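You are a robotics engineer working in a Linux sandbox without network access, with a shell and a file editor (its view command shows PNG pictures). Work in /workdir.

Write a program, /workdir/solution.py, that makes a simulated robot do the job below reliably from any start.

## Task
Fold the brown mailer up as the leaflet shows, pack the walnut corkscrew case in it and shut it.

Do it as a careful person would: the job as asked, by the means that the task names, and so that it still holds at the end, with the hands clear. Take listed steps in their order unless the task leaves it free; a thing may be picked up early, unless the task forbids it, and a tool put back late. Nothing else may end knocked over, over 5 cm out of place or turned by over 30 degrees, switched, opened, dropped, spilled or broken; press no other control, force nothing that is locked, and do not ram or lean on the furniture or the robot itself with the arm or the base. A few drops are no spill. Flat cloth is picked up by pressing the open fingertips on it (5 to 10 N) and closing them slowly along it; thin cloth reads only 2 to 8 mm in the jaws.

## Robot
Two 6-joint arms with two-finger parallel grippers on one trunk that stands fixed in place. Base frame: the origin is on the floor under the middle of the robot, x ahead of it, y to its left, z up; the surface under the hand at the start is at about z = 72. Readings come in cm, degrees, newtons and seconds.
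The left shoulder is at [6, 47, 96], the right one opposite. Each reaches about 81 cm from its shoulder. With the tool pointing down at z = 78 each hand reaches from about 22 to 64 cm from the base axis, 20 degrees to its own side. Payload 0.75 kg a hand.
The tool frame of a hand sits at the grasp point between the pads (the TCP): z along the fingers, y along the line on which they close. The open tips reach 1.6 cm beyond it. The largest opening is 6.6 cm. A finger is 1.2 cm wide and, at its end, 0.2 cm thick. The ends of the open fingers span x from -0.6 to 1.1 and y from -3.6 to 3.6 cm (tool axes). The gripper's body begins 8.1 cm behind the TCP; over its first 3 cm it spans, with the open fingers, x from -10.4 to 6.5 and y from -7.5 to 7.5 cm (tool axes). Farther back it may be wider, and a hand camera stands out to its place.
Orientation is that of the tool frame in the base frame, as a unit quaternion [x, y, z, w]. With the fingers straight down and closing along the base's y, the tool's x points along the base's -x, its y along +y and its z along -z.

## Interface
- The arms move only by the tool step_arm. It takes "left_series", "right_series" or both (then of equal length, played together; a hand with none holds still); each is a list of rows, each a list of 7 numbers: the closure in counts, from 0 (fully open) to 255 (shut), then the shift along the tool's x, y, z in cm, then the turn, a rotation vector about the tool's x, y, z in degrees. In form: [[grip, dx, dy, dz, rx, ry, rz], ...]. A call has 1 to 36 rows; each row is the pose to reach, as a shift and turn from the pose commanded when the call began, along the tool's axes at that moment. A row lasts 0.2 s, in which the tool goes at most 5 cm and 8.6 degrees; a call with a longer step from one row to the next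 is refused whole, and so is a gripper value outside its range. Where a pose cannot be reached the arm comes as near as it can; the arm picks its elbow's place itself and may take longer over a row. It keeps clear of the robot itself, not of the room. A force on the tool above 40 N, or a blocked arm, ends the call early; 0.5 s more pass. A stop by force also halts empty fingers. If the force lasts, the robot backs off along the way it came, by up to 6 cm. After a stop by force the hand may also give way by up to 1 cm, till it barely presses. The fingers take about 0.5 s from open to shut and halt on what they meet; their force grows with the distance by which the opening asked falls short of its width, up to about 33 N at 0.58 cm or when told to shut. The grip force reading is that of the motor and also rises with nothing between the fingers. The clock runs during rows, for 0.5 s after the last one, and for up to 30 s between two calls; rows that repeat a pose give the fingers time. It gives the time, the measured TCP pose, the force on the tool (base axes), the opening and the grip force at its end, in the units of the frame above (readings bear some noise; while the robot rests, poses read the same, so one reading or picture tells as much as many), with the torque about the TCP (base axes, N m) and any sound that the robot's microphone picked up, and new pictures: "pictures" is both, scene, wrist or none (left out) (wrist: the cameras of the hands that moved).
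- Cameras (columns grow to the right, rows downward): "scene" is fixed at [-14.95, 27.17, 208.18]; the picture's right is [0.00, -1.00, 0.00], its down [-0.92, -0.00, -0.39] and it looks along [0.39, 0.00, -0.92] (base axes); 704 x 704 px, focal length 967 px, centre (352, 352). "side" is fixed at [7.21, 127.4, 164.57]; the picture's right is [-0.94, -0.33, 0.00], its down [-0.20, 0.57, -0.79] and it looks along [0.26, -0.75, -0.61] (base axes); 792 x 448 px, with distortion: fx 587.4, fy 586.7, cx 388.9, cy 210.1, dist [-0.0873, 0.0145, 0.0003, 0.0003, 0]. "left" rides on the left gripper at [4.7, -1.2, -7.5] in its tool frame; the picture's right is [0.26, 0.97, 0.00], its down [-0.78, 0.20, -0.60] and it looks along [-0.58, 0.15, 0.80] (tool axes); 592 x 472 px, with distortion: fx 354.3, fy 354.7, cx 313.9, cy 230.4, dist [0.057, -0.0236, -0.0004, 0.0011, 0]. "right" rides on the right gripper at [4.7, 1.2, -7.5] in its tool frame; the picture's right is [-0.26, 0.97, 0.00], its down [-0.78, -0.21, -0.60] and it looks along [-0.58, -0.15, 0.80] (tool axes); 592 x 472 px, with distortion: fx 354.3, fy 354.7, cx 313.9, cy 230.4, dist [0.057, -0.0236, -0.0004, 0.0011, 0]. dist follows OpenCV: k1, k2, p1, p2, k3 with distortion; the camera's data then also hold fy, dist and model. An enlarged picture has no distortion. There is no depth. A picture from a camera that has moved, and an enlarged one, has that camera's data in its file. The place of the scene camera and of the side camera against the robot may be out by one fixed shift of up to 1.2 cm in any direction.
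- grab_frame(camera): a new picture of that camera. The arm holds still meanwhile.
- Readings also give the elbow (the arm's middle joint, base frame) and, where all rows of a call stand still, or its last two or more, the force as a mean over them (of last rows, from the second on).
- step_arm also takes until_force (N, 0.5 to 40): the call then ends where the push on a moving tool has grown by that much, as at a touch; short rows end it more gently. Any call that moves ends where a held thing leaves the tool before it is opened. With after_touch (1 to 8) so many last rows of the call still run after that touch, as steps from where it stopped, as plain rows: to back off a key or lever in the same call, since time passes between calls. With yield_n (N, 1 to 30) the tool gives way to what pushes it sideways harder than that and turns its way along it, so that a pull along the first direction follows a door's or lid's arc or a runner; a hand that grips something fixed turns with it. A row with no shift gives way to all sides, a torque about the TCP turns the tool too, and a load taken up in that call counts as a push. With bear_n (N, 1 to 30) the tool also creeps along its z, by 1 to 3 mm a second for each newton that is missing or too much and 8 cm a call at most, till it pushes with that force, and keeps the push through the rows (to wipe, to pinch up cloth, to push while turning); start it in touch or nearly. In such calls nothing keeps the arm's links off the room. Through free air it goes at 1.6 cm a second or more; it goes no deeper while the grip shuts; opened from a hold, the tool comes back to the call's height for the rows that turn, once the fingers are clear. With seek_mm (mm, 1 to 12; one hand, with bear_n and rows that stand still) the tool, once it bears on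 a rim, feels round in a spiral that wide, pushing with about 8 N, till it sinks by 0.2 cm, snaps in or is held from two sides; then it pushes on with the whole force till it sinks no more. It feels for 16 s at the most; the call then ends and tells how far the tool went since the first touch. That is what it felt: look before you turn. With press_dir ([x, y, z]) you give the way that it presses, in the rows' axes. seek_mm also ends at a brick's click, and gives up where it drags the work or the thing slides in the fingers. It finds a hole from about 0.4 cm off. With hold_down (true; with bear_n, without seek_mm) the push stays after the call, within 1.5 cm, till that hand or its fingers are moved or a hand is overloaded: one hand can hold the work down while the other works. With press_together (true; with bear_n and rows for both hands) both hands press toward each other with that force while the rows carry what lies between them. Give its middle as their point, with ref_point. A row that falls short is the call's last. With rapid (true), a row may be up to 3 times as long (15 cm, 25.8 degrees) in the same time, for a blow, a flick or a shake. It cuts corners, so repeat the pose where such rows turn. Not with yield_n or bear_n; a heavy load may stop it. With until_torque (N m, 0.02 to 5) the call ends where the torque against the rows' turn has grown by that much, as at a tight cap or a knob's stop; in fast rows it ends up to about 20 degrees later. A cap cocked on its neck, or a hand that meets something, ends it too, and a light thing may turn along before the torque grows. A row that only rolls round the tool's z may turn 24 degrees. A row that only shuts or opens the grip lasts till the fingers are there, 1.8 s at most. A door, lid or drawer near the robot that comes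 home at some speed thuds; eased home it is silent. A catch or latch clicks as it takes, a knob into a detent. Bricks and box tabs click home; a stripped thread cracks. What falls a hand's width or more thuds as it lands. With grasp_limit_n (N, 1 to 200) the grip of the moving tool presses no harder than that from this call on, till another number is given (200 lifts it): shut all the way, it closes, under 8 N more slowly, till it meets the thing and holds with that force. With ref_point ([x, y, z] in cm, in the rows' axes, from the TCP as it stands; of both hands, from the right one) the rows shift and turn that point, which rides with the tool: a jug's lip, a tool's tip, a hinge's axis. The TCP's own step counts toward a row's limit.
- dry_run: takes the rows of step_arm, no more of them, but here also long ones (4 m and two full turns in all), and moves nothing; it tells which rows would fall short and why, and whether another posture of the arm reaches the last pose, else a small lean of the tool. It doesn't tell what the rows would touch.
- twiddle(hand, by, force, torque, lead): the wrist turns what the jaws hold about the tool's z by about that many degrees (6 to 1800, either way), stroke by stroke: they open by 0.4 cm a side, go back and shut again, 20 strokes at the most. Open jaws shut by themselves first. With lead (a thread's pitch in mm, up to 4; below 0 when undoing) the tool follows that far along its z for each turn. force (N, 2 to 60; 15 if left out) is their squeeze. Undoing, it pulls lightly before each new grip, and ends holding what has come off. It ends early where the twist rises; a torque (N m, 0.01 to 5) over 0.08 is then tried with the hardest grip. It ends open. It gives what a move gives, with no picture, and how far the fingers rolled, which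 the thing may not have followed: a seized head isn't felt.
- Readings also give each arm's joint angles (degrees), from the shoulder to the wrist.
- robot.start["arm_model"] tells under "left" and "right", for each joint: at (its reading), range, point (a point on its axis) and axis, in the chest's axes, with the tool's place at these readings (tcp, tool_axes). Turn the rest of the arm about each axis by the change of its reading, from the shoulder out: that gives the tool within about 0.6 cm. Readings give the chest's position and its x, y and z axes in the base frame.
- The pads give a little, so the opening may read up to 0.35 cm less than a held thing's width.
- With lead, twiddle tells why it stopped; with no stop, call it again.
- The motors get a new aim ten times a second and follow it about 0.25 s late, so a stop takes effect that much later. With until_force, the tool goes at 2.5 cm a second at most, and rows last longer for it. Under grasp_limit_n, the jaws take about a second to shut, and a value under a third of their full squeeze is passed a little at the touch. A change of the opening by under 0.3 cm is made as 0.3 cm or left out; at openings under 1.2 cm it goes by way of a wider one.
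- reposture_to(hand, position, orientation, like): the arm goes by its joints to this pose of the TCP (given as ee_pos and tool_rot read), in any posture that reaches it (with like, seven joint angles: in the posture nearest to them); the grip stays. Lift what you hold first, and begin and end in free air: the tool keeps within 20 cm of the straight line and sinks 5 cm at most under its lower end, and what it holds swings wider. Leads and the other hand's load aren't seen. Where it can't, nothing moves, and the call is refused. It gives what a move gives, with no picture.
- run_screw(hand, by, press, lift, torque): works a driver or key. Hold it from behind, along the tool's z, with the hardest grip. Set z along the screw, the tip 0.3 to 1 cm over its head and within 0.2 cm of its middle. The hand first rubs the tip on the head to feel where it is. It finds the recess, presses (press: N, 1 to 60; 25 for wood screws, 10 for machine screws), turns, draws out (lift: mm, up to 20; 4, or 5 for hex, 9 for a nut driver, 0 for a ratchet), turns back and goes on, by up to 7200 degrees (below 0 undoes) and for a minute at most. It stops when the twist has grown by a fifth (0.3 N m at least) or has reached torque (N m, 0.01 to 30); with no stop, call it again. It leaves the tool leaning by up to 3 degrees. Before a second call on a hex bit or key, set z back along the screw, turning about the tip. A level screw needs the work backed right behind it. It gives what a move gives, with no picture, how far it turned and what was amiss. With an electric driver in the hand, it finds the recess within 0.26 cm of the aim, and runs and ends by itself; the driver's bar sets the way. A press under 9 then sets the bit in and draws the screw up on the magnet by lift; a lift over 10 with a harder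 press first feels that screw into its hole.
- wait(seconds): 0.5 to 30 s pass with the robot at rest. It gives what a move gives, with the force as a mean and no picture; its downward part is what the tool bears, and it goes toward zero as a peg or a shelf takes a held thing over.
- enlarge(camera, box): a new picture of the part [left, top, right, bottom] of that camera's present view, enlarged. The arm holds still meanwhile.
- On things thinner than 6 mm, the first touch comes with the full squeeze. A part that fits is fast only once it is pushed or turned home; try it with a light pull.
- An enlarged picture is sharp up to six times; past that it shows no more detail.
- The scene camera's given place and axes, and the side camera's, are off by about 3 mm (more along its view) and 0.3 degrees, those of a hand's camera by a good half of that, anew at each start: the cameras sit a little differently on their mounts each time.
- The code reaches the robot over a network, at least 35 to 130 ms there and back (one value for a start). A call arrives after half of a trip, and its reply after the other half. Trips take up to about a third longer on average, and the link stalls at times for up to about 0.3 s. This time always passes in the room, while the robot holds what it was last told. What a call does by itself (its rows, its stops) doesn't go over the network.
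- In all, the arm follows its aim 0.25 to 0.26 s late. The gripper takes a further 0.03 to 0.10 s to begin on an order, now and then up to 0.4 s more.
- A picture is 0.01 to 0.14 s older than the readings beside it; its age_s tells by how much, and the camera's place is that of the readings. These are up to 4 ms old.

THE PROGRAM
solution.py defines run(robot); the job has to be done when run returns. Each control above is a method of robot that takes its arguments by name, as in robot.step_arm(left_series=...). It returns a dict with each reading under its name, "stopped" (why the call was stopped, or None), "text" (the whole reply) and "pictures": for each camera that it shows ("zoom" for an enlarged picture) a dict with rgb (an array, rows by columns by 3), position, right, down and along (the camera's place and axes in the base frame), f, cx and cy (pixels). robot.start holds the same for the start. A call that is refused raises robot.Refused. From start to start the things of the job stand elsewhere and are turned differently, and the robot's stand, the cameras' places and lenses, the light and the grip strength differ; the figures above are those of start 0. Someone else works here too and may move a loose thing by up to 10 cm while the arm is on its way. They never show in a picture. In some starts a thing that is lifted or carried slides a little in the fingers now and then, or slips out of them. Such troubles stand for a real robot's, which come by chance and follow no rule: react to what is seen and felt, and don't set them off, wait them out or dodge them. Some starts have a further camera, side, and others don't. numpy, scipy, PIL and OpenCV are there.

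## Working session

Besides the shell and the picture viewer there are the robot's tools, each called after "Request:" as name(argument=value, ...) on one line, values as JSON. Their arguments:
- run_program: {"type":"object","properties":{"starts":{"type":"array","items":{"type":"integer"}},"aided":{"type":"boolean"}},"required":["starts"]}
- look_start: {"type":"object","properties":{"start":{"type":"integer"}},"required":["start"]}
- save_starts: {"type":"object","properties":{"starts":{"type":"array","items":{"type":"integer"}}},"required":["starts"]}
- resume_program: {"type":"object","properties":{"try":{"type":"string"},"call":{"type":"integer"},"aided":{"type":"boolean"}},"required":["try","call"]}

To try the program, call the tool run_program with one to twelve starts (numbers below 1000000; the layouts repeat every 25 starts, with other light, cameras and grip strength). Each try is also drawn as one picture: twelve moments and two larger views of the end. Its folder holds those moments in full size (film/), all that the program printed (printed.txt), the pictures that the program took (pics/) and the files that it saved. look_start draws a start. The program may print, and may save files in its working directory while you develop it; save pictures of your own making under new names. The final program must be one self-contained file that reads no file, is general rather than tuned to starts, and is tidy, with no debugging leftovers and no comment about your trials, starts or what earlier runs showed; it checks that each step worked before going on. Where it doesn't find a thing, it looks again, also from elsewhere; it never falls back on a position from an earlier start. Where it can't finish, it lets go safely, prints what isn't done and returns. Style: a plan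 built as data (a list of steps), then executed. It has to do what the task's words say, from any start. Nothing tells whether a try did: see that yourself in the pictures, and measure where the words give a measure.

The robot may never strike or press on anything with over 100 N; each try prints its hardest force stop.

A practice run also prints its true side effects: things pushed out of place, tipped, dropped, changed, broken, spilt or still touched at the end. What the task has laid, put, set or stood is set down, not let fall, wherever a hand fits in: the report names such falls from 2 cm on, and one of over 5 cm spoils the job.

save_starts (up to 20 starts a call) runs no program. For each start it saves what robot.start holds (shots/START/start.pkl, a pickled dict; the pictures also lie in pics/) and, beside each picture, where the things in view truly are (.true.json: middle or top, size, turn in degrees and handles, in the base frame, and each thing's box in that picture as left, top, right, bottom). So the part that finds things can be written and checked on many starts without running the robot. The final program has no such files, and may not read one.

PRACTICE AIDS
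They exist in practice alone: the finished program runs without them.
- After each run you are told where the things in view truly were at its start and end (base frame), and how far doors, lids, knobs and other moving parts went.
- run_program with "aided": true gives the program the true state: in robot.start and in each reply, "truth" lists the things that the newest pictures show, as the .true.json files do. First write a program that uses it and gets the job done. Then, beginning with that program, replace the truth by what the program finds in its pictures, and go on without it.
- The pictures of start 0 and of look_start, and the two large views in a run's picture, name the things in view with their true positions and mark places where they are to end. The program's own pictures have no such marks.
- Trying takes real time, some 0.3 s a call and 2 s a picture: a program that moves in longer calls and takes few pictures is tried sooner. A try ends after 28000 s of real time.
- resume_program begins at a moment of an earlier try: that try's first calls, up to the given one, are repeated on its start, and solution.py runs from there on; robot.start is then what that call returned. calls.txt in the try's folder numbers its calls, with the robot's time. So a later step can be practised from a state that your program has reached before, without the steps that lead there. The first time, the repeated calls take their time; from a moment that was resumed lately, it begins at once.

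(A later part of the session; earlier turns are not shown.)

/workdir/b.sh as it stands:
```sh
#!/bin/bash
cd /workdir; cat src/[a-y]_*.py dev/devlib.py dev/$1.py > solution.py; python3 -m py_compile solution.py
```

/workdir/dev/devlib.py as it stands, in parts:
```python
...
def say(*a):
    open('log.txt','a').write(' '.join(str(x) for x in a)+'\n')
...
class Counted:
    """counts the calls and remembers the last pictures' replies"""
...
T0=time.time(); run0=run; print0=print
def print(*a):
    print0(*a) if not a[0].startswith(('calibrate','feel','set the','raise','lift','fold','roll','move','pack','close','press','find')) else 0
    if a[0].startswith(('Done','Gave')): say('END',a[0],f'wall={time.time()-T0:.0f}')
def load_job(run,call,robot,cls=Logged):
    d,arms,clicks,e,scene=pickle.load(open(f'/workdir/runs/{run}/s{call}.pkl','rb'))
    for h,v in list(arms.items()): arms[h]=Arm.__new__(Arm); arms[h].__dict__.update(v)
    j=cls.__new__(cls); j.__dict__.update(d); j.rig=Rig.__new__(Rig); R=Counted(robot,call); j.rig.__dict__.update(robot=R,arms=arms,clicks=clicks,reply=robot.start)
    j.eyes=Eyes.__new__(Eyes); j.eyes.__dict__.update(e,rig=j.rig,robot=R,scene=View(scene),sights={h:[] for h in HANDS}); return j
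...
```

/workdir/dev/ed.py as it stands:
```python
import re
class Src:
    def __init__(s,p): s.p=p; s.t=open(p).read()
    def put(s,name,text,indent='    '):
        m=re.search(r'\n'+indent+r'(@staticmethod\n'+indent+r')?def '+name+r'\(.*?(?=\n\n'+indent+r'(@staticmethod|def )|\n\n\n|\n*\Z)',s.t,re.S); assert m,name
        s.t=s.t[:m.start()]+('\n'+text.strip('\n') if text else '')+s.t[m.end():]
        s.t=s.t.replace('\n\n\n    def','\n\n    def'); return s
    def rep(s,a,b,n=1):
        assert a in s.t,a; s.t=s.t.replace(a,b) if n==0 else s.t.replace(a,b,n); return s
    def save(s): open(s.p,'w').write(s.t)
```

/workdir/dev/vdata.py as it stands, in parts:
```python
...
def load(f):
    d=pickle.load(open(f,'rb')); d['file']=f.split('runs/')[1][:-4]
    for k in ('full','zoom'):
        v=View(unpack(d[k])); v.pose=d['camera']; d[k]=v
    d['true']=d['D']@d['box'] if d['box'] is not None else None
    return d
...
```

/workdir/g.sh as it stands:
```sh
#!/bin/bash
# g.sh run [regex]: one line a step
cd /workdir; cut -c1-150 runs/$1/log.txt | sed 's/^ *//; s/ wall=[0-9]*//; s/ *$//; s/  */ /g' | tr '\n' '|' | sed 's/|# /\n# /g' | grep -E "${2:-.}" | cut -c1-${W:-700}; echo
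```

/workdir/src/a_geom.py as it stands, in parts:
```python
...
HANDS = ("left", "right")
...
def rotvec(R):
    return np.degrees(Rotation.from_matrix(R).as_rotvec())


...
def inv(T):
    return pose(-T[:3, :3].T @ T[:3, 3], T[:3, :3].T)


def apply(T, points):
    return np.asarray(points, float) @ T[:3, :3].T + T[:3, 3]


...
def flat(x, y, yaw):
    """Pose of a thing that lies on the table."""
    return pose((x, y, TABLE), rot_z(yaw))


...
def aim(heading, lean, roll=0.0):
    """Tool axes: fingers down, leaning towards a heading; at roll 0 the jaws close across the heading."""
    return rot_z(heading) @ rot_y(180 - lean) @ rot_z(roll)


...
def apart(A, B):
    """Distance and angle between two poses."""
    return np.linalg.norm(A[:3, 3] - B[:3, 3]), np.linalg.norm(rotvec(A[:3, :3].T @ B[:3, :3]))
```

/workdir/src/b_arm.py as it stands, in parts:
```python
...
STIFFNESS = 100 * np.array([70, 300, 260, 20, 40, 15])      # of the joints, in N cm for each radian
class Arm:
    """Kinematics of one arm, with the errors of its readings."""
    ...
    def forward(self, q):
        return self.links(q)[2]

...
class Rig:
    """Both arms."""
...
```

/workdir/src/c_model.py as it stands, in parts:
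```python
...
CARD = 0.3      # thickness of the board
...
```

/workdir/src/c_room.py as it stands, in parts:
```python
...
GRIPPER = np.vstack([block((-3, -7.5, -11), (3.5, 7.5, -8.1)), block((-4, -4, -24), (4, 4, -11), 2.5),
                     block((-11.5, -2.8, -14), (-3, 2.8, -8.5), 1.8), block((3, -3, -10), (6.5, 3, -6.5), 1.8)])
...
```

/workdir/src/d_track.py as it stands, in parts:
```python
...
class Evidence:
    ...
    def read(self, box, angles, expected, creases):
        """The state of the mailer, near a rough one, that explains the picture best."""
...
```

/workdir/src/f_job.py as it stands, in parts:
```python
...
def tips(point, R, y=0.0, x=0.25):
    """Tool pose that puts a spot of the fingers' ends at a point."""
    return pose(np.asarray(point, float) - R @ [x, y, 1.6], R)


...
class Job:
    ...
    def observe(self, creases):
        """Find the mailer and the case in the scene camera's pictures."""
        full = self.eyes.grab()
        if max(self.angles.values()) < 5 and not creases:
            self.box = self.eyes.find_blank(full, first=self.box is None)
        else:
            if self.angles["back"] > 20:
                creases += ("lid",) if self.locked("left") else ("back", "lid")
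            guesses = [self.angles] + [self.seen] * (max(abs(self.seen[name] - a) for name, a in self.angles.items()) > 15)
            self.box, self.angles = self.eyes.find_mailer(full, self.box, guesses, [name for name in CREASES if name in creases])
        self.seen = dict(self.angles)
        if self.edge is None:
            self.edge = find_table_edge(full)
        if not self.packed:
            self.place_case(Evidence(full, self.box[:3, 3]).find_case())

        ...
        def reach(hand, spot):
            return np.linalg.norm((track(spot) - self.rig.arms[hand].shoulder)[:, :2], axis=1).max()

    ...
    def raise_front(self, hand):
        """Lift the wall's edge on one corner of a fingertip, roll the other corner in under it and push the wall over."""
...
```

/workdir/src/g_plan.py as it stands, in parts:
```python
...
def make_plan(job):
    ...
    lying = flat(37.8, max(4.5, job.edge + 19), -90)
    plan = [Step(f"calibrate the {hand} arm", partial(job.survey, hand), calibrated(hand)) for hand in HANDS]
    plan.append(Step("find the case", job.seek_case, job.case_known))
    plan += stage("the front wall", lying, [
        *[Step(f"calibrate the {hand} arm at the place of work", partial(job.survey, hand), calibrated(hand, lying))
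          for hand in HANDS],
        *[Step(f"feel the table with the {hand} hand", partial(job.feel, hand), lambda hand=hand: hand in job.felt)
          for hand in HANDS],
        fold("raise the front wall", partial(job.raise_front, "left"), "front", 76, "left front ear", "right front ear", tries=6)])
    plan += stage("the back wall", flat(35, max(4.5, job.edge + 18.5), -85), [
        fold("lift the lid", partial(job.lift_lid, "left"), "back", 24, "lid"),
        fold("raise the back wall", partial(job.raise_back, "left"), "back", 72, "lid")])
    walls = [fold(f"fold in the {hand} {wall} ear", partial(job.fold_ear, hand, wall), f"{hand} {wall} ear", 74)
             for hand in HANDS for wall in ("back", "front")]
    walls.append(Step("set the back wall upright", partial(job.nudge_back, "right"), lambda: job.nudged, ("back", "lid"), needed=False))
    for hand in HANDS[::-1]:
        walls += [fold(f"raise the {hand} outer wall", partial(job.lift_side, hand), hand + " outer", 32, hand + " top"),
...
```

```bash
cd /workdir && python3 - <<'E'
exec(open('dev/ed.py').read())
Src('src/f_job.py').rep('''            guesses = [self.angles] + [self.seen] * (max(abs(self.seen[name] - a) for name, a in self.angles.items()) > 15)
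''','''            changed = max(abs(self.seen[name] - a) for name, a in self.angles.items()) > 15
            guesses = [self.angles, self.seen] if changed else [self.angles]
''').save()
E
for s in 1 23 5 13 9 3 17 24; do echo "== $s"; W=420 ./g.sh 075_start$s 'raise the f|!|FAIL' | sed 's/ call=[0-9]*//; s/raise the front wall/RF/'; done; grep -h band runs/075*/log.txt | tr '\n' ' ' | sed 's/  */ /g'
```

```text
== 1
# RF t=108|held R(0.2 0.0 -0.1) g6.6 F15 @38.2,3.8 -91|lifted L(-0.6 0.7 -0.3) g6.6 F13 H(0.5 -0.5 -0.1)F18 F=6 @38.4,3.9 -93|rolled L(-0.6 3.3 0.9) g6.6 F10 H(0.5 -0.5 -0.1)F19 @38.4,3.9 -93|half L(-0.2 1.6 0.4) g5.8 F9 H(0.5 -0.5 -0.1)F21 @38.4,3.9 -93|over L(-0.4 0.4 -0.4) g2.9 F10 H(0.5 -0.5 -0.1)F22 @38.4,3.9 -93|dwelt L(-0.3 0.4 -0.4) g2.9 F7 H(0.5 -0.5 -0.1)F22 @38.4,3.9 -93|off H(0.4
# RF t=166|held R(0.2 0.0 -0.0) g6.6 F17 @38.6,4.2 -93|lifted L(-0.4 0.6 -0.3) g6.6 F15 H(0.5 -0.4 -0.1)F18 F=7 @38.7,4.2 -95|rolled L(-0.5 0.6 -0.5) g6.6 F16 H(0.5 -0.4 -0.1)F18 F=6 @38.8,4.2 -95|half L(0.0 -0.1 -0.5) g6.0 F12 H(0.5 -0.3 -0.1)F20 F=42 @39.0,4.3 -96|TXT stopped in row 1 (right hand): the force on the tool passed its limit at 40 N (the readings are from after the stop); the c

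== 23
# RF t=125|held R(0.3 0.2 -0.0) g6.6 F18 @37.3,3.8 -88|lifted L(-0.2 0.5 -0.2) g6.6 F16 H(0.6 -0.1 -0.1)F21 F=9 @37.4,3.7 -89|rolled L(-0.6 3.5 1.0) g6.6 F9 H(0.6 -0.2 -0.0)F21 @37.4,3.7 -89|half L(0.1 2.0 0.7) g5.9 F8 H(0.6 -0.2 -0.1)F22 @37.4,3.7 -89|over L(-0.4 0.6 -0.3) g3.2 F10 H(0.6 -0.2 -0.1)F24 @37.4,3.7 -89|dwelt L(-0.3 0.8 -0.2) g3.2 F6 H(0.6 -0.2 -0.0)F23 @37.4,3.7 -89|off H(0.6 -
# RF t=181|held R(0.4 0.2 -0.1) g6.6 F17 @37.4,3.8 -89|lifted L(-0.3 0.5 -0.3) g6.6 F16 H(0.7 0.0 -0.1)F20 F=8 @37.6,3.8 -90|rolled L(-0.7 3.5 0.9) g6.6 F8 H(0.7 0.0 -0.1)F22 @37.5,3.8 -90|half L(-0.2 2.1 0.6) g5.8 F8 H(0.7 -0.1 -0.1)F24 @37.4,3.7 -90|over L(-0.6 0.7 -0.2) g3.2 F10 H(0.7 -0.1 -0.1)F24 @37.4,3.7 -90|dwelt L(-0.5 0.8 -0.2) g3.2 F5 H(0.7 -0.1 -0.1)F24 @37.4,3.8 -90|off H(0.6 -

== 5
# RF t=148|held R(0.3 0.1 -0.0) g6.6 F17 @38.9,3.9 -86|lifted L(-0.4 0.6 -0.2) g6.6 F15 H(0.5 -0.1 -0.1)F19 F=9 @39.1,4.0 -88|rolled L(-0.7 3.5 0.9) g6.6 F11 H(0.5 -0.1 -0.1)F20 @39.2,4.0 -88|half L(-0.1 1.9 0.6) g5.9 F9 H(0.5 -0.1 -0.1)F21 @39.1,4.0 -88|over L(-0.5 0.5 -0.4) g3.1 F11 H(0.5 -0.1 -0.1)F21 @39.1,4.0 -88|dwelt L(-0.4 0.7 -0.4) g3.1 F6 H(0.5 -0.1 -0.1)F21 @39.1,4.0 -88|off H(0.

== 13
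# RF t=123|held R(0.3 0.1 -0.1) g6.6 F16 @38.7,4.4 -88|lifted L(-0.4 0.7 -0.3) g6.6 F15 H(0.6 -0.2 -0.1)F19 F=7 @39.0,4.4 -90|rolled L(-0.3 0.5 -0.4) g6.6 F21 H(0.6 -0.2 -0.1)F19 F=8 @39.0,4.4 -90|half L(0.3 0.0 -0.0) g5.9 F12 H(0.6 -0.1 -0.1)F20 F=45 @39.2,4.4 -91|TXT stopped in row 1 (right hand): the force on the tool passed its limit at 40 N (the readings are from after the stop); the co

== 9
# move the case out of the way of the front wall t=36|band 23.6875 [-0.07 -0.29]|took R(-0.1 0.1 -0.2) g4.8 F13 @37.6,7.9 12|TXT stopped in row 2 (right hand): the held thing left the tool; the commanded pose is now the measured one|FAIL <run_path>.Failed: stopped in row 2 (right hand): the held thing left the tool; the commanded pose is now the measured one|=> @37.9,8.8 12
# RF t=167|held R(0.3 0.1 -0.1) g6.6 F17 @37.6,3.4 -88|lifted L(-0.5 0.8 -0.1) g6.6 F16 H(0.7 -0.1 -0.1)F22 F=8 @38.0,3.5 -91|rolled L(-0.6 3.5 0.9) g6.6 F10 H(0.7 -0.2 -0.0)F23 @37.9,3.4 -91|half L(-0.2 2.1 0.8) g5.9 F9 H(0.7 -0.3 -0.0)F22 @37.9,3.4 -90|over L(-0.7 0.7 -0.3) g3.1 F8 H(0.7 -0.2 -0.1)F24 @37.9,3.5 -90|dwelt L(-0.5 0.8 -0.3) g3.1 F6 H(0.6 -0.2 -0.1)F23 @37.9,3.5 -91|off H(0.6
# RF t=224|held R(0.2 -0.0 -0.1) g6.5 F14 @37.8,3.4 -90|lifted L(-0.2 0.3 -0.3) g6.6 F15 H(0.6 -0.2 -0.1)F19 F=6 @37.9,3.3 -92|rolled L(-0.6 3.1 1.0) g6.6 F9 H(0.6 -0.3 -0.1)F19 @37.9,3.3 -92|half L(-0.1 1.7 0.5) g5.9 F7 H(0.6 -0.3 -0.1)F21 @37.9,3.3 -91|over L(-0.6 0.1 -0.5) g3.1 F10 H(0.6 -0.3 -0.1)F21 @37.9,3.3 -92|dwelt L(-0.4 0.4 -0.5) g3.1 F6 H(0.6 -0.3 -0.1)F20 @37.9,3.3 -92|off H(0.
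# RF t=280|held R(0.2 0.1 -0.0) g6.6 F16 @37.9,3.4 -92|lifted L(-0.1 0.3 -0.2) g6.6 F15 H(0.4 -0.1 -0.1)F22 F=8 @37.9,3.4 -92|rolled L(-0.3 0.2 -0.3) g6.6 F26 H(0.5 -0.0 -0.1)F21 F=9 @38.0,3.4 -93|half L(0.4 0.3 -0.0) g6.0 F10 H(0.5 -0.1 -0.1)F23 F=54 @38.2,3.4 -94|over L(0.1 0.2 0.4) g3.0 F27 H(0.6 -0.0 -0.1)F20 F=143 lfe=-14 rfe=-14 @38.2,3.4 -94|dwelt L(0.1 0.4 0.1) g3.0 F14 H(0.6 -0.0 -

== 3
# RF t=110|held R(0.3 -0.0 -0.0) g6.6 F16 @37.8,4.5 -90|lifted L(-0.2 0.5 -0.3) g6.6 F16 H(0.7 -0.1 -0.0)F21 F=7 @37.9,4.4 -92|rolled L(-0.4 0.4 -0.5) g6.6 F18 H(0.7 -0.1 -0.0)F20 F=7 @38.0,4.4 -92|half L(0.2 0.1 -0.1) g6.0 F12 H(0.7 -0.0 -0.0)F19 F=50 @38.1,4.4 -92|over L(0.6 0.3 0.6) g3.0 F22 H(0.7 -0.0 -0.0)F20 F=142 lfe=-13 rfe=-13 @38.1,4.4 -92|dwelt L(0.6 0.5 0.4) g3.0 F14 H(0.7 -0.0 -

== 17
# RF t=174|held R(0.5 0.1 -0.1) g6.6 F16 @38.1,6.0 -89|lifted L(-0.5 0.5 -0.3) g6.6 F16 H(0.8 -0.2 -0.1)F24 F=6 @38.3,6.1 -91|rolled L(-0.6 0.5 -0.6) g6.6 F18 H(0.8 -0.1 -0.1)F23 F=6 @38.4,6.1 -91|half L(0.3 -0.0 -0.1) g6.0 F12 H(0.8 -0.1 -0.1)F23 F=45 @38.6,6.2 -92|over L(0.1 0.2 0.5) g2.9 F18 H(0.8 -0.0 -0.1)F22 F=139 lfe=-7 rfe=-7 @38.6,6.2 -92|dwelt L(0.1 0.4 0.3) g2.9 F14 H(0.8 -0.0 -0

== 24
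# RF t=179|held R(0.4 0.3 -0.0) g6.6 F19 @37.6,4.6 -89|lifted L(-0.4 0.5 -0.2) g6.6 F16 H(0.7 0.1 0.0)F24 F=8 @37.8,4.7 -91|rolled L(-0.4 0.5 -0.3) g6.6 F27 H(0.8 0.2 -0.0)F23 F=9 @37.9,4.6 -91|half L(0.1 0.6 0.1) g6.0 F10 H(0.8 0.2 -0.0)F24 F=56 @38.0,4.6 -92|over L(0.0 0.6 0.6) g3.2 F24 H(0.8 0.3 -0.0)F22 F=142 lfe=-14 rfe=-14 @38.0,4.6 -92|dwelt L(0.0 0.7 0.4) g3.2 F15 H(0.8 0.3 -0.0)F21

 band 24.5 [ 0.02 -0.02] band 21.8125 [0.4 0.18] band 23.25 [ 0.19 -0.06] band 21.75 [ 0.11 -0.17] band 22.3125 [ 0.43 -0.12] band 24.0625 [ 0.18 -0.03] band 24.875 [-0.06 -0.02] band 25.875 [0.65 0.2 ] band 25.6875 [ 0.49 -0.01] band 24.6875 [0.12 0.01] band 23.625 [-0.07 -0.05] band 23.6875 [-0.07 -0.29] band 25.1875 [-0.16 -0.22] 
```

```bash
cd /workdir && grep -A4 "F=42" runs/075_start1/log.txt | cut -c1-260; grep -A4 "F=45" runs/075_start13/log.txt | cut -c1-260; tail -12 runs/075_start13/calls.txt | cut -c1-200; for s in 5 8 11 12 14 16 20 21; do grep -h "lifted\|rolled" runs/074_start$s/log.txt | grep -v " B=" | grep " L(" | awk '{printf "%s %s %s %s %s|",$1,$2,$3,$4,$6} /F=/{for(i=1;i<=NF;i++) if($i~/^F=/) printf "%s|",$i}'; echo; done
```

```text
    half L(0.0 -0.1 -0.5) g6.0 F12 H(0.5 -0.3 -0.1)F20 F=42 @39.0,4.3 -96 
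      TXT stopped in row 1 (right hand): the force on the tool passed its limit at 40 N (the readings are from after the stop); the commanded pose is now the measured one
   FAIL <run_path>.Failed: stopped in row 1 (right hand): the force on the tool passed its limit at 40 N (the readings are from after the stop); the commanded pose is now the measured one
    half L(0.3 0.0 -0.0) g5.9 F12 H(0.6 -0.1 -0.1)F20 F=45 @39.2,4.4 -91 
      TXT stopped in row 1 (right hand): the force on the tool passed its limit at 40 N (the readings are from after the stop); the commanded pose is now the measured one
   FAIL <run_path>.Failed: stopped in row 1 (right hand): the force on the tool passed its limit at 40 N (the readings are from after the stop); the commanded pose is now the measured one
    => F=18 @39.1,4.1 -93    
# set the mailer square for the front wall  t=166 call=109 wall=307
106 162.2 s reposture_to
107 162.3 s grab_frame
108 162.5 s enlarge
109 165.8 s wait
110 168.8 s step_arm
111 171.6 s step_arm
112 172.8 s step_arm
113 175.7 s step_arm
114 178.0 s step_arm
115 180.8 s step_arm
116 183.4 s step_arm
117 183.5 s grab_frame

lifted L(-0.4 0.4 -0.3) F15|F=6|rolled L(-0.5 0.4 -0.4) F24|F=7|
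lifted L(-0.2 0.4 -0.3) F16|F=7|rolled L(-0.2 0.4 -0.3) F25|F=9|
lifted L(-0.0 0.3 -0.1) F16|F=9|rolled L(-0.3 3.5 1.0) F9|lifted L(-0.1 0.2 -0.3) F18|F=6|rolled L(-0.2 0.1 -0.5) F20|F=7|
lifted L(-0.9 3.0 0.4) F8|rolled L(-0.3 2.9 0.8) F9|lifted L(0.0 0.3 -0.1) F16|F=8|rolled L(-0.1 0.1 -0.3) F21|F=8|
lifted L(-0.2 0.5 -0.2) F16|F=7|rolled L(-0.3 0.5 -0.3) F18|F=8|
lifted L(-0.3 0.3 -0.3) F16|F=7|rolled L(-0.3 0.3 -0.4) F24|F=7|
lifted L(-0.3 0.3 -0.3) F16|F=8|rolled L(-0.4 0.3 -0.5) F20|F=8|
```

View /workdir/runs/075_start13/film.png

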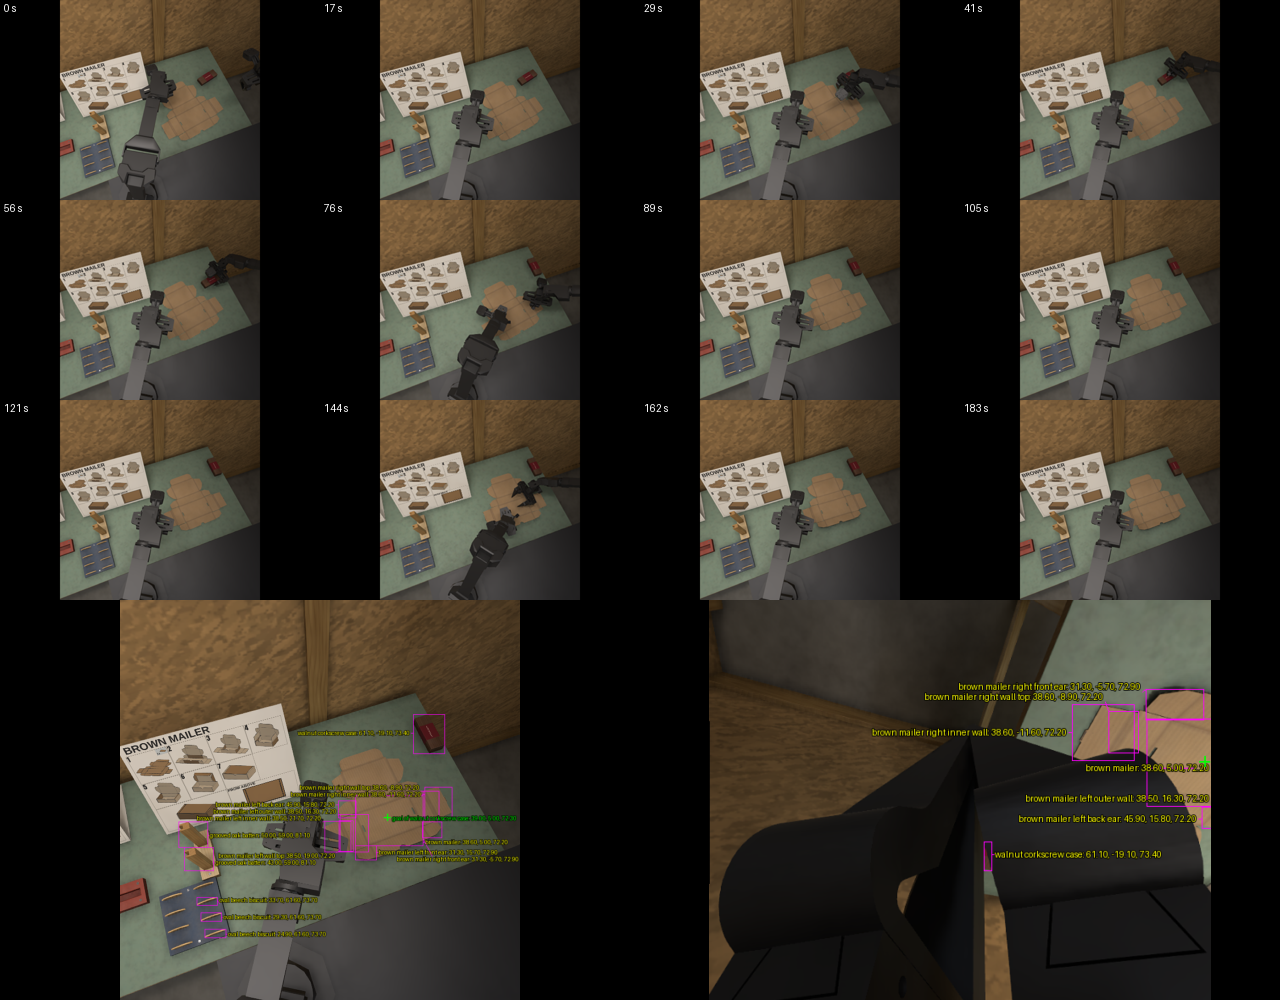

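```bash
cd /workdir && cat > dev/amp.py <<'E'
exec(open('/workdir/dev/vdata.py').read())
import itertools
st=pickle.load(open('/workdir/shots/13/start.pkl','rb')); arms={h:Arm(h,st) for h in HANDS}
def amp(a,T):
    q=a.reach(T); T0=a.forward(q); J=[]
    for e in np.eye(6):
        T1=a.forward(q+.01*e); J.append(np.r_[(T1-T0)[:3,3],np.radians(rotvec(T1[:3,:3]@T0[:3,:3].T))]/radians(.01))
    tau=np.radians(a.lag)*STIFFNESS; M=np.linalg.inv(np.array(J))[:3]*tau
    return max(np.linalg.norm(M@s) for s in itertools.product((-1,1),repeat=6)), q[2]-a.crook
if __name__=='__main__':
  for name,T in (('now',tips((1.2,4.5,CARD),aim(180,37,180),x=-.3)),('X4',tips((4,4.5,CARD),aim(180,37,180),x=-.3)),('45',tips((1.2,4.5,CARD),aim(180,45,180),x=-.3)),('h150',tips((1.2,4.5,CARD),aim(150,40,180),x=-.3)),('h150 50',tips((1.2,4.5,CARD),aim(150,50,180),x=-.3))):
    print(name,[np.round(amp(arms['right'],flat(*p)@T)).tolist() for p in ((39.2,4.4,-90),(38.6,4.2,-93),(38.1,6,-89),(37.8,4.5,-90),(37,3,-90))],apply(T,GRIPPER)[:,2].min().round(1))
E
python3 dev/amp.py
```

```text
now [[27.0, 56.0], [25.0, 61.0], [28.0, 53.0], [26.0, 59.0], [24.0, 65.0]] 1.6
X4 [[24.0, 63.0], [23.0, 68.0], [25.0, 61.0], [23.0, 67.0], [22.0, 72.0]] 1.6
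45 [[25.0, 61.0], [24.0, 66.0], [26.0, 59.0], [24.0, 64.0], [22.0, 70.0]] -0.5
h150 [[23.0, 70.0], [23.0, 72.0], [24.0, 67.0], [23.0, 72.0], [22.0, 77.0]] 0.8
h150 50 [[21.0, 76.0], [21.0, 79.0], [22.0, 74.0], [21.0, 79.0], [20.0, 84.0]] -1.8
```

```bash
cd /workdir && grep "^#" runs/075_start13/log.txt | tail -3 && cat > dev/e40.py <<'E'
def run(robot):
    j=load_job('075_start13',CALL,robot); t0=Rig.take; st0=Counted.__getattr__
    def take(s,r):
        t0(s,r); say('  F',s.arms['left'].force,s.arms['right'].force,s.arms['right'].q,r['right_torque']); return r
    Rig.take=take; p0=Rig.rows
    def rows(s,paths,gaps):
        c=s.arms['right'].commanded; out=p0(s,paths,gaps)
        if 'right' in paths and len(paths)>1: say('  rows',len(out),[np.round(apart(c,r['right'][0]),2).tolist() for r in out[:3]])
        return out
    Rig.rows=rows
    try: j.raise_front('left')
    except Failed as e: say(j.rig.reply['text'][:900])
E
C=$(grep "^# raise the f" runs/075_start13/log.txt | sed 's/.*call=\([0-9]*\).*/\1/'); sed -i "s/CALL/$C/" dev/e40.py; echo $C; ./b.sh e40
```

```text
# feel the table with the right hand  t=107 call=80 wall=210
# raise the front wall  t=123 call=90 wall=238
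# set the mailer square for the front wall  t=166 call=109 wall=307
90
```

```bash
cd /workdir && ls && wc -l src/*.py && cat dev/e40.py && cat b.sh g.sh f.sh
```

```text
__pycache__
b.sh
dev
f.sh
g.sh
l.sh
pics
runs
shots
solution.py
src
start0
state
v
   97 src/a_geom.py
  244 src/b_arm.py
   53 src/c_model.py
   86 src/c_room.py
  157 src/d_see.py
  271 src/d_track.py
  134 src/e_eyes.py
  760 src/f_job.py
   81 src/g_plan.py
 1883 total
def run(robot):
    j=load_job('075_start13',90,robot); t0=Rig.take; st0=Counted.__getattr__
    def take(s,r):
        t0(s,r); say('  F',s.arms['left'].force,s.arms['right'].force,s.arms['right'].q,r['right_torque']); return r
    Rig.take=take; p0=Rig.rows
    def rows(s,paths,gaps):
        c=s.arms['right'].commanded; out=p0(s,paths,gaps)
        if 'right' in paths and len(paths)>1: say('  rows',len(out),[np.round(apart(c,r['right'][0]),2).tolist() for r in out[:3]])
        return out
    Rig.rows=rows
    try: j.raise_front('left')
    except Failed as e: say(j.rig.reply['text'][:900])
#!/bin/bash
cd /workdir; cat src/[a-y]_*.py dev/devlib.py dev/$1.py > solution.py; python3 -m py_compile solution.py
#!/bin/bash
# g.sh run [regex]: one line a step
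cd /workdir; cut -c1-150 runs/$1/log.txt | sed 's/^ *//; s/ wall=[0-9]*//; s/ *$//; s/  */ /g' | tr '\n' '|' | sed 's/|# /\n# /g' | grep -E "${2:-.}" | cut -c1-${W:-700}; echo
#!/bin/bash
cd /workdir; ./b.sh none; a=("$@"); n=$(( (${#a[@]}+1)/2 )); python3 dev/fake2.py ${a[@]:0:$n} > /tmp/f1.txt 2>&1 & python3 dev/fake2.py ${a[@]:$n} > /tmp/f2.txt 2>&1; wait
cat /tmp/f1.txt /tmp/f2.txt | grep -v "^ *\^\|^ *~\|left \[\]\|Traceback" | cut -c1-150 | tr '\n' '|' | sed 's/|start/\nstart/g; s/  */ /g'; echo
```

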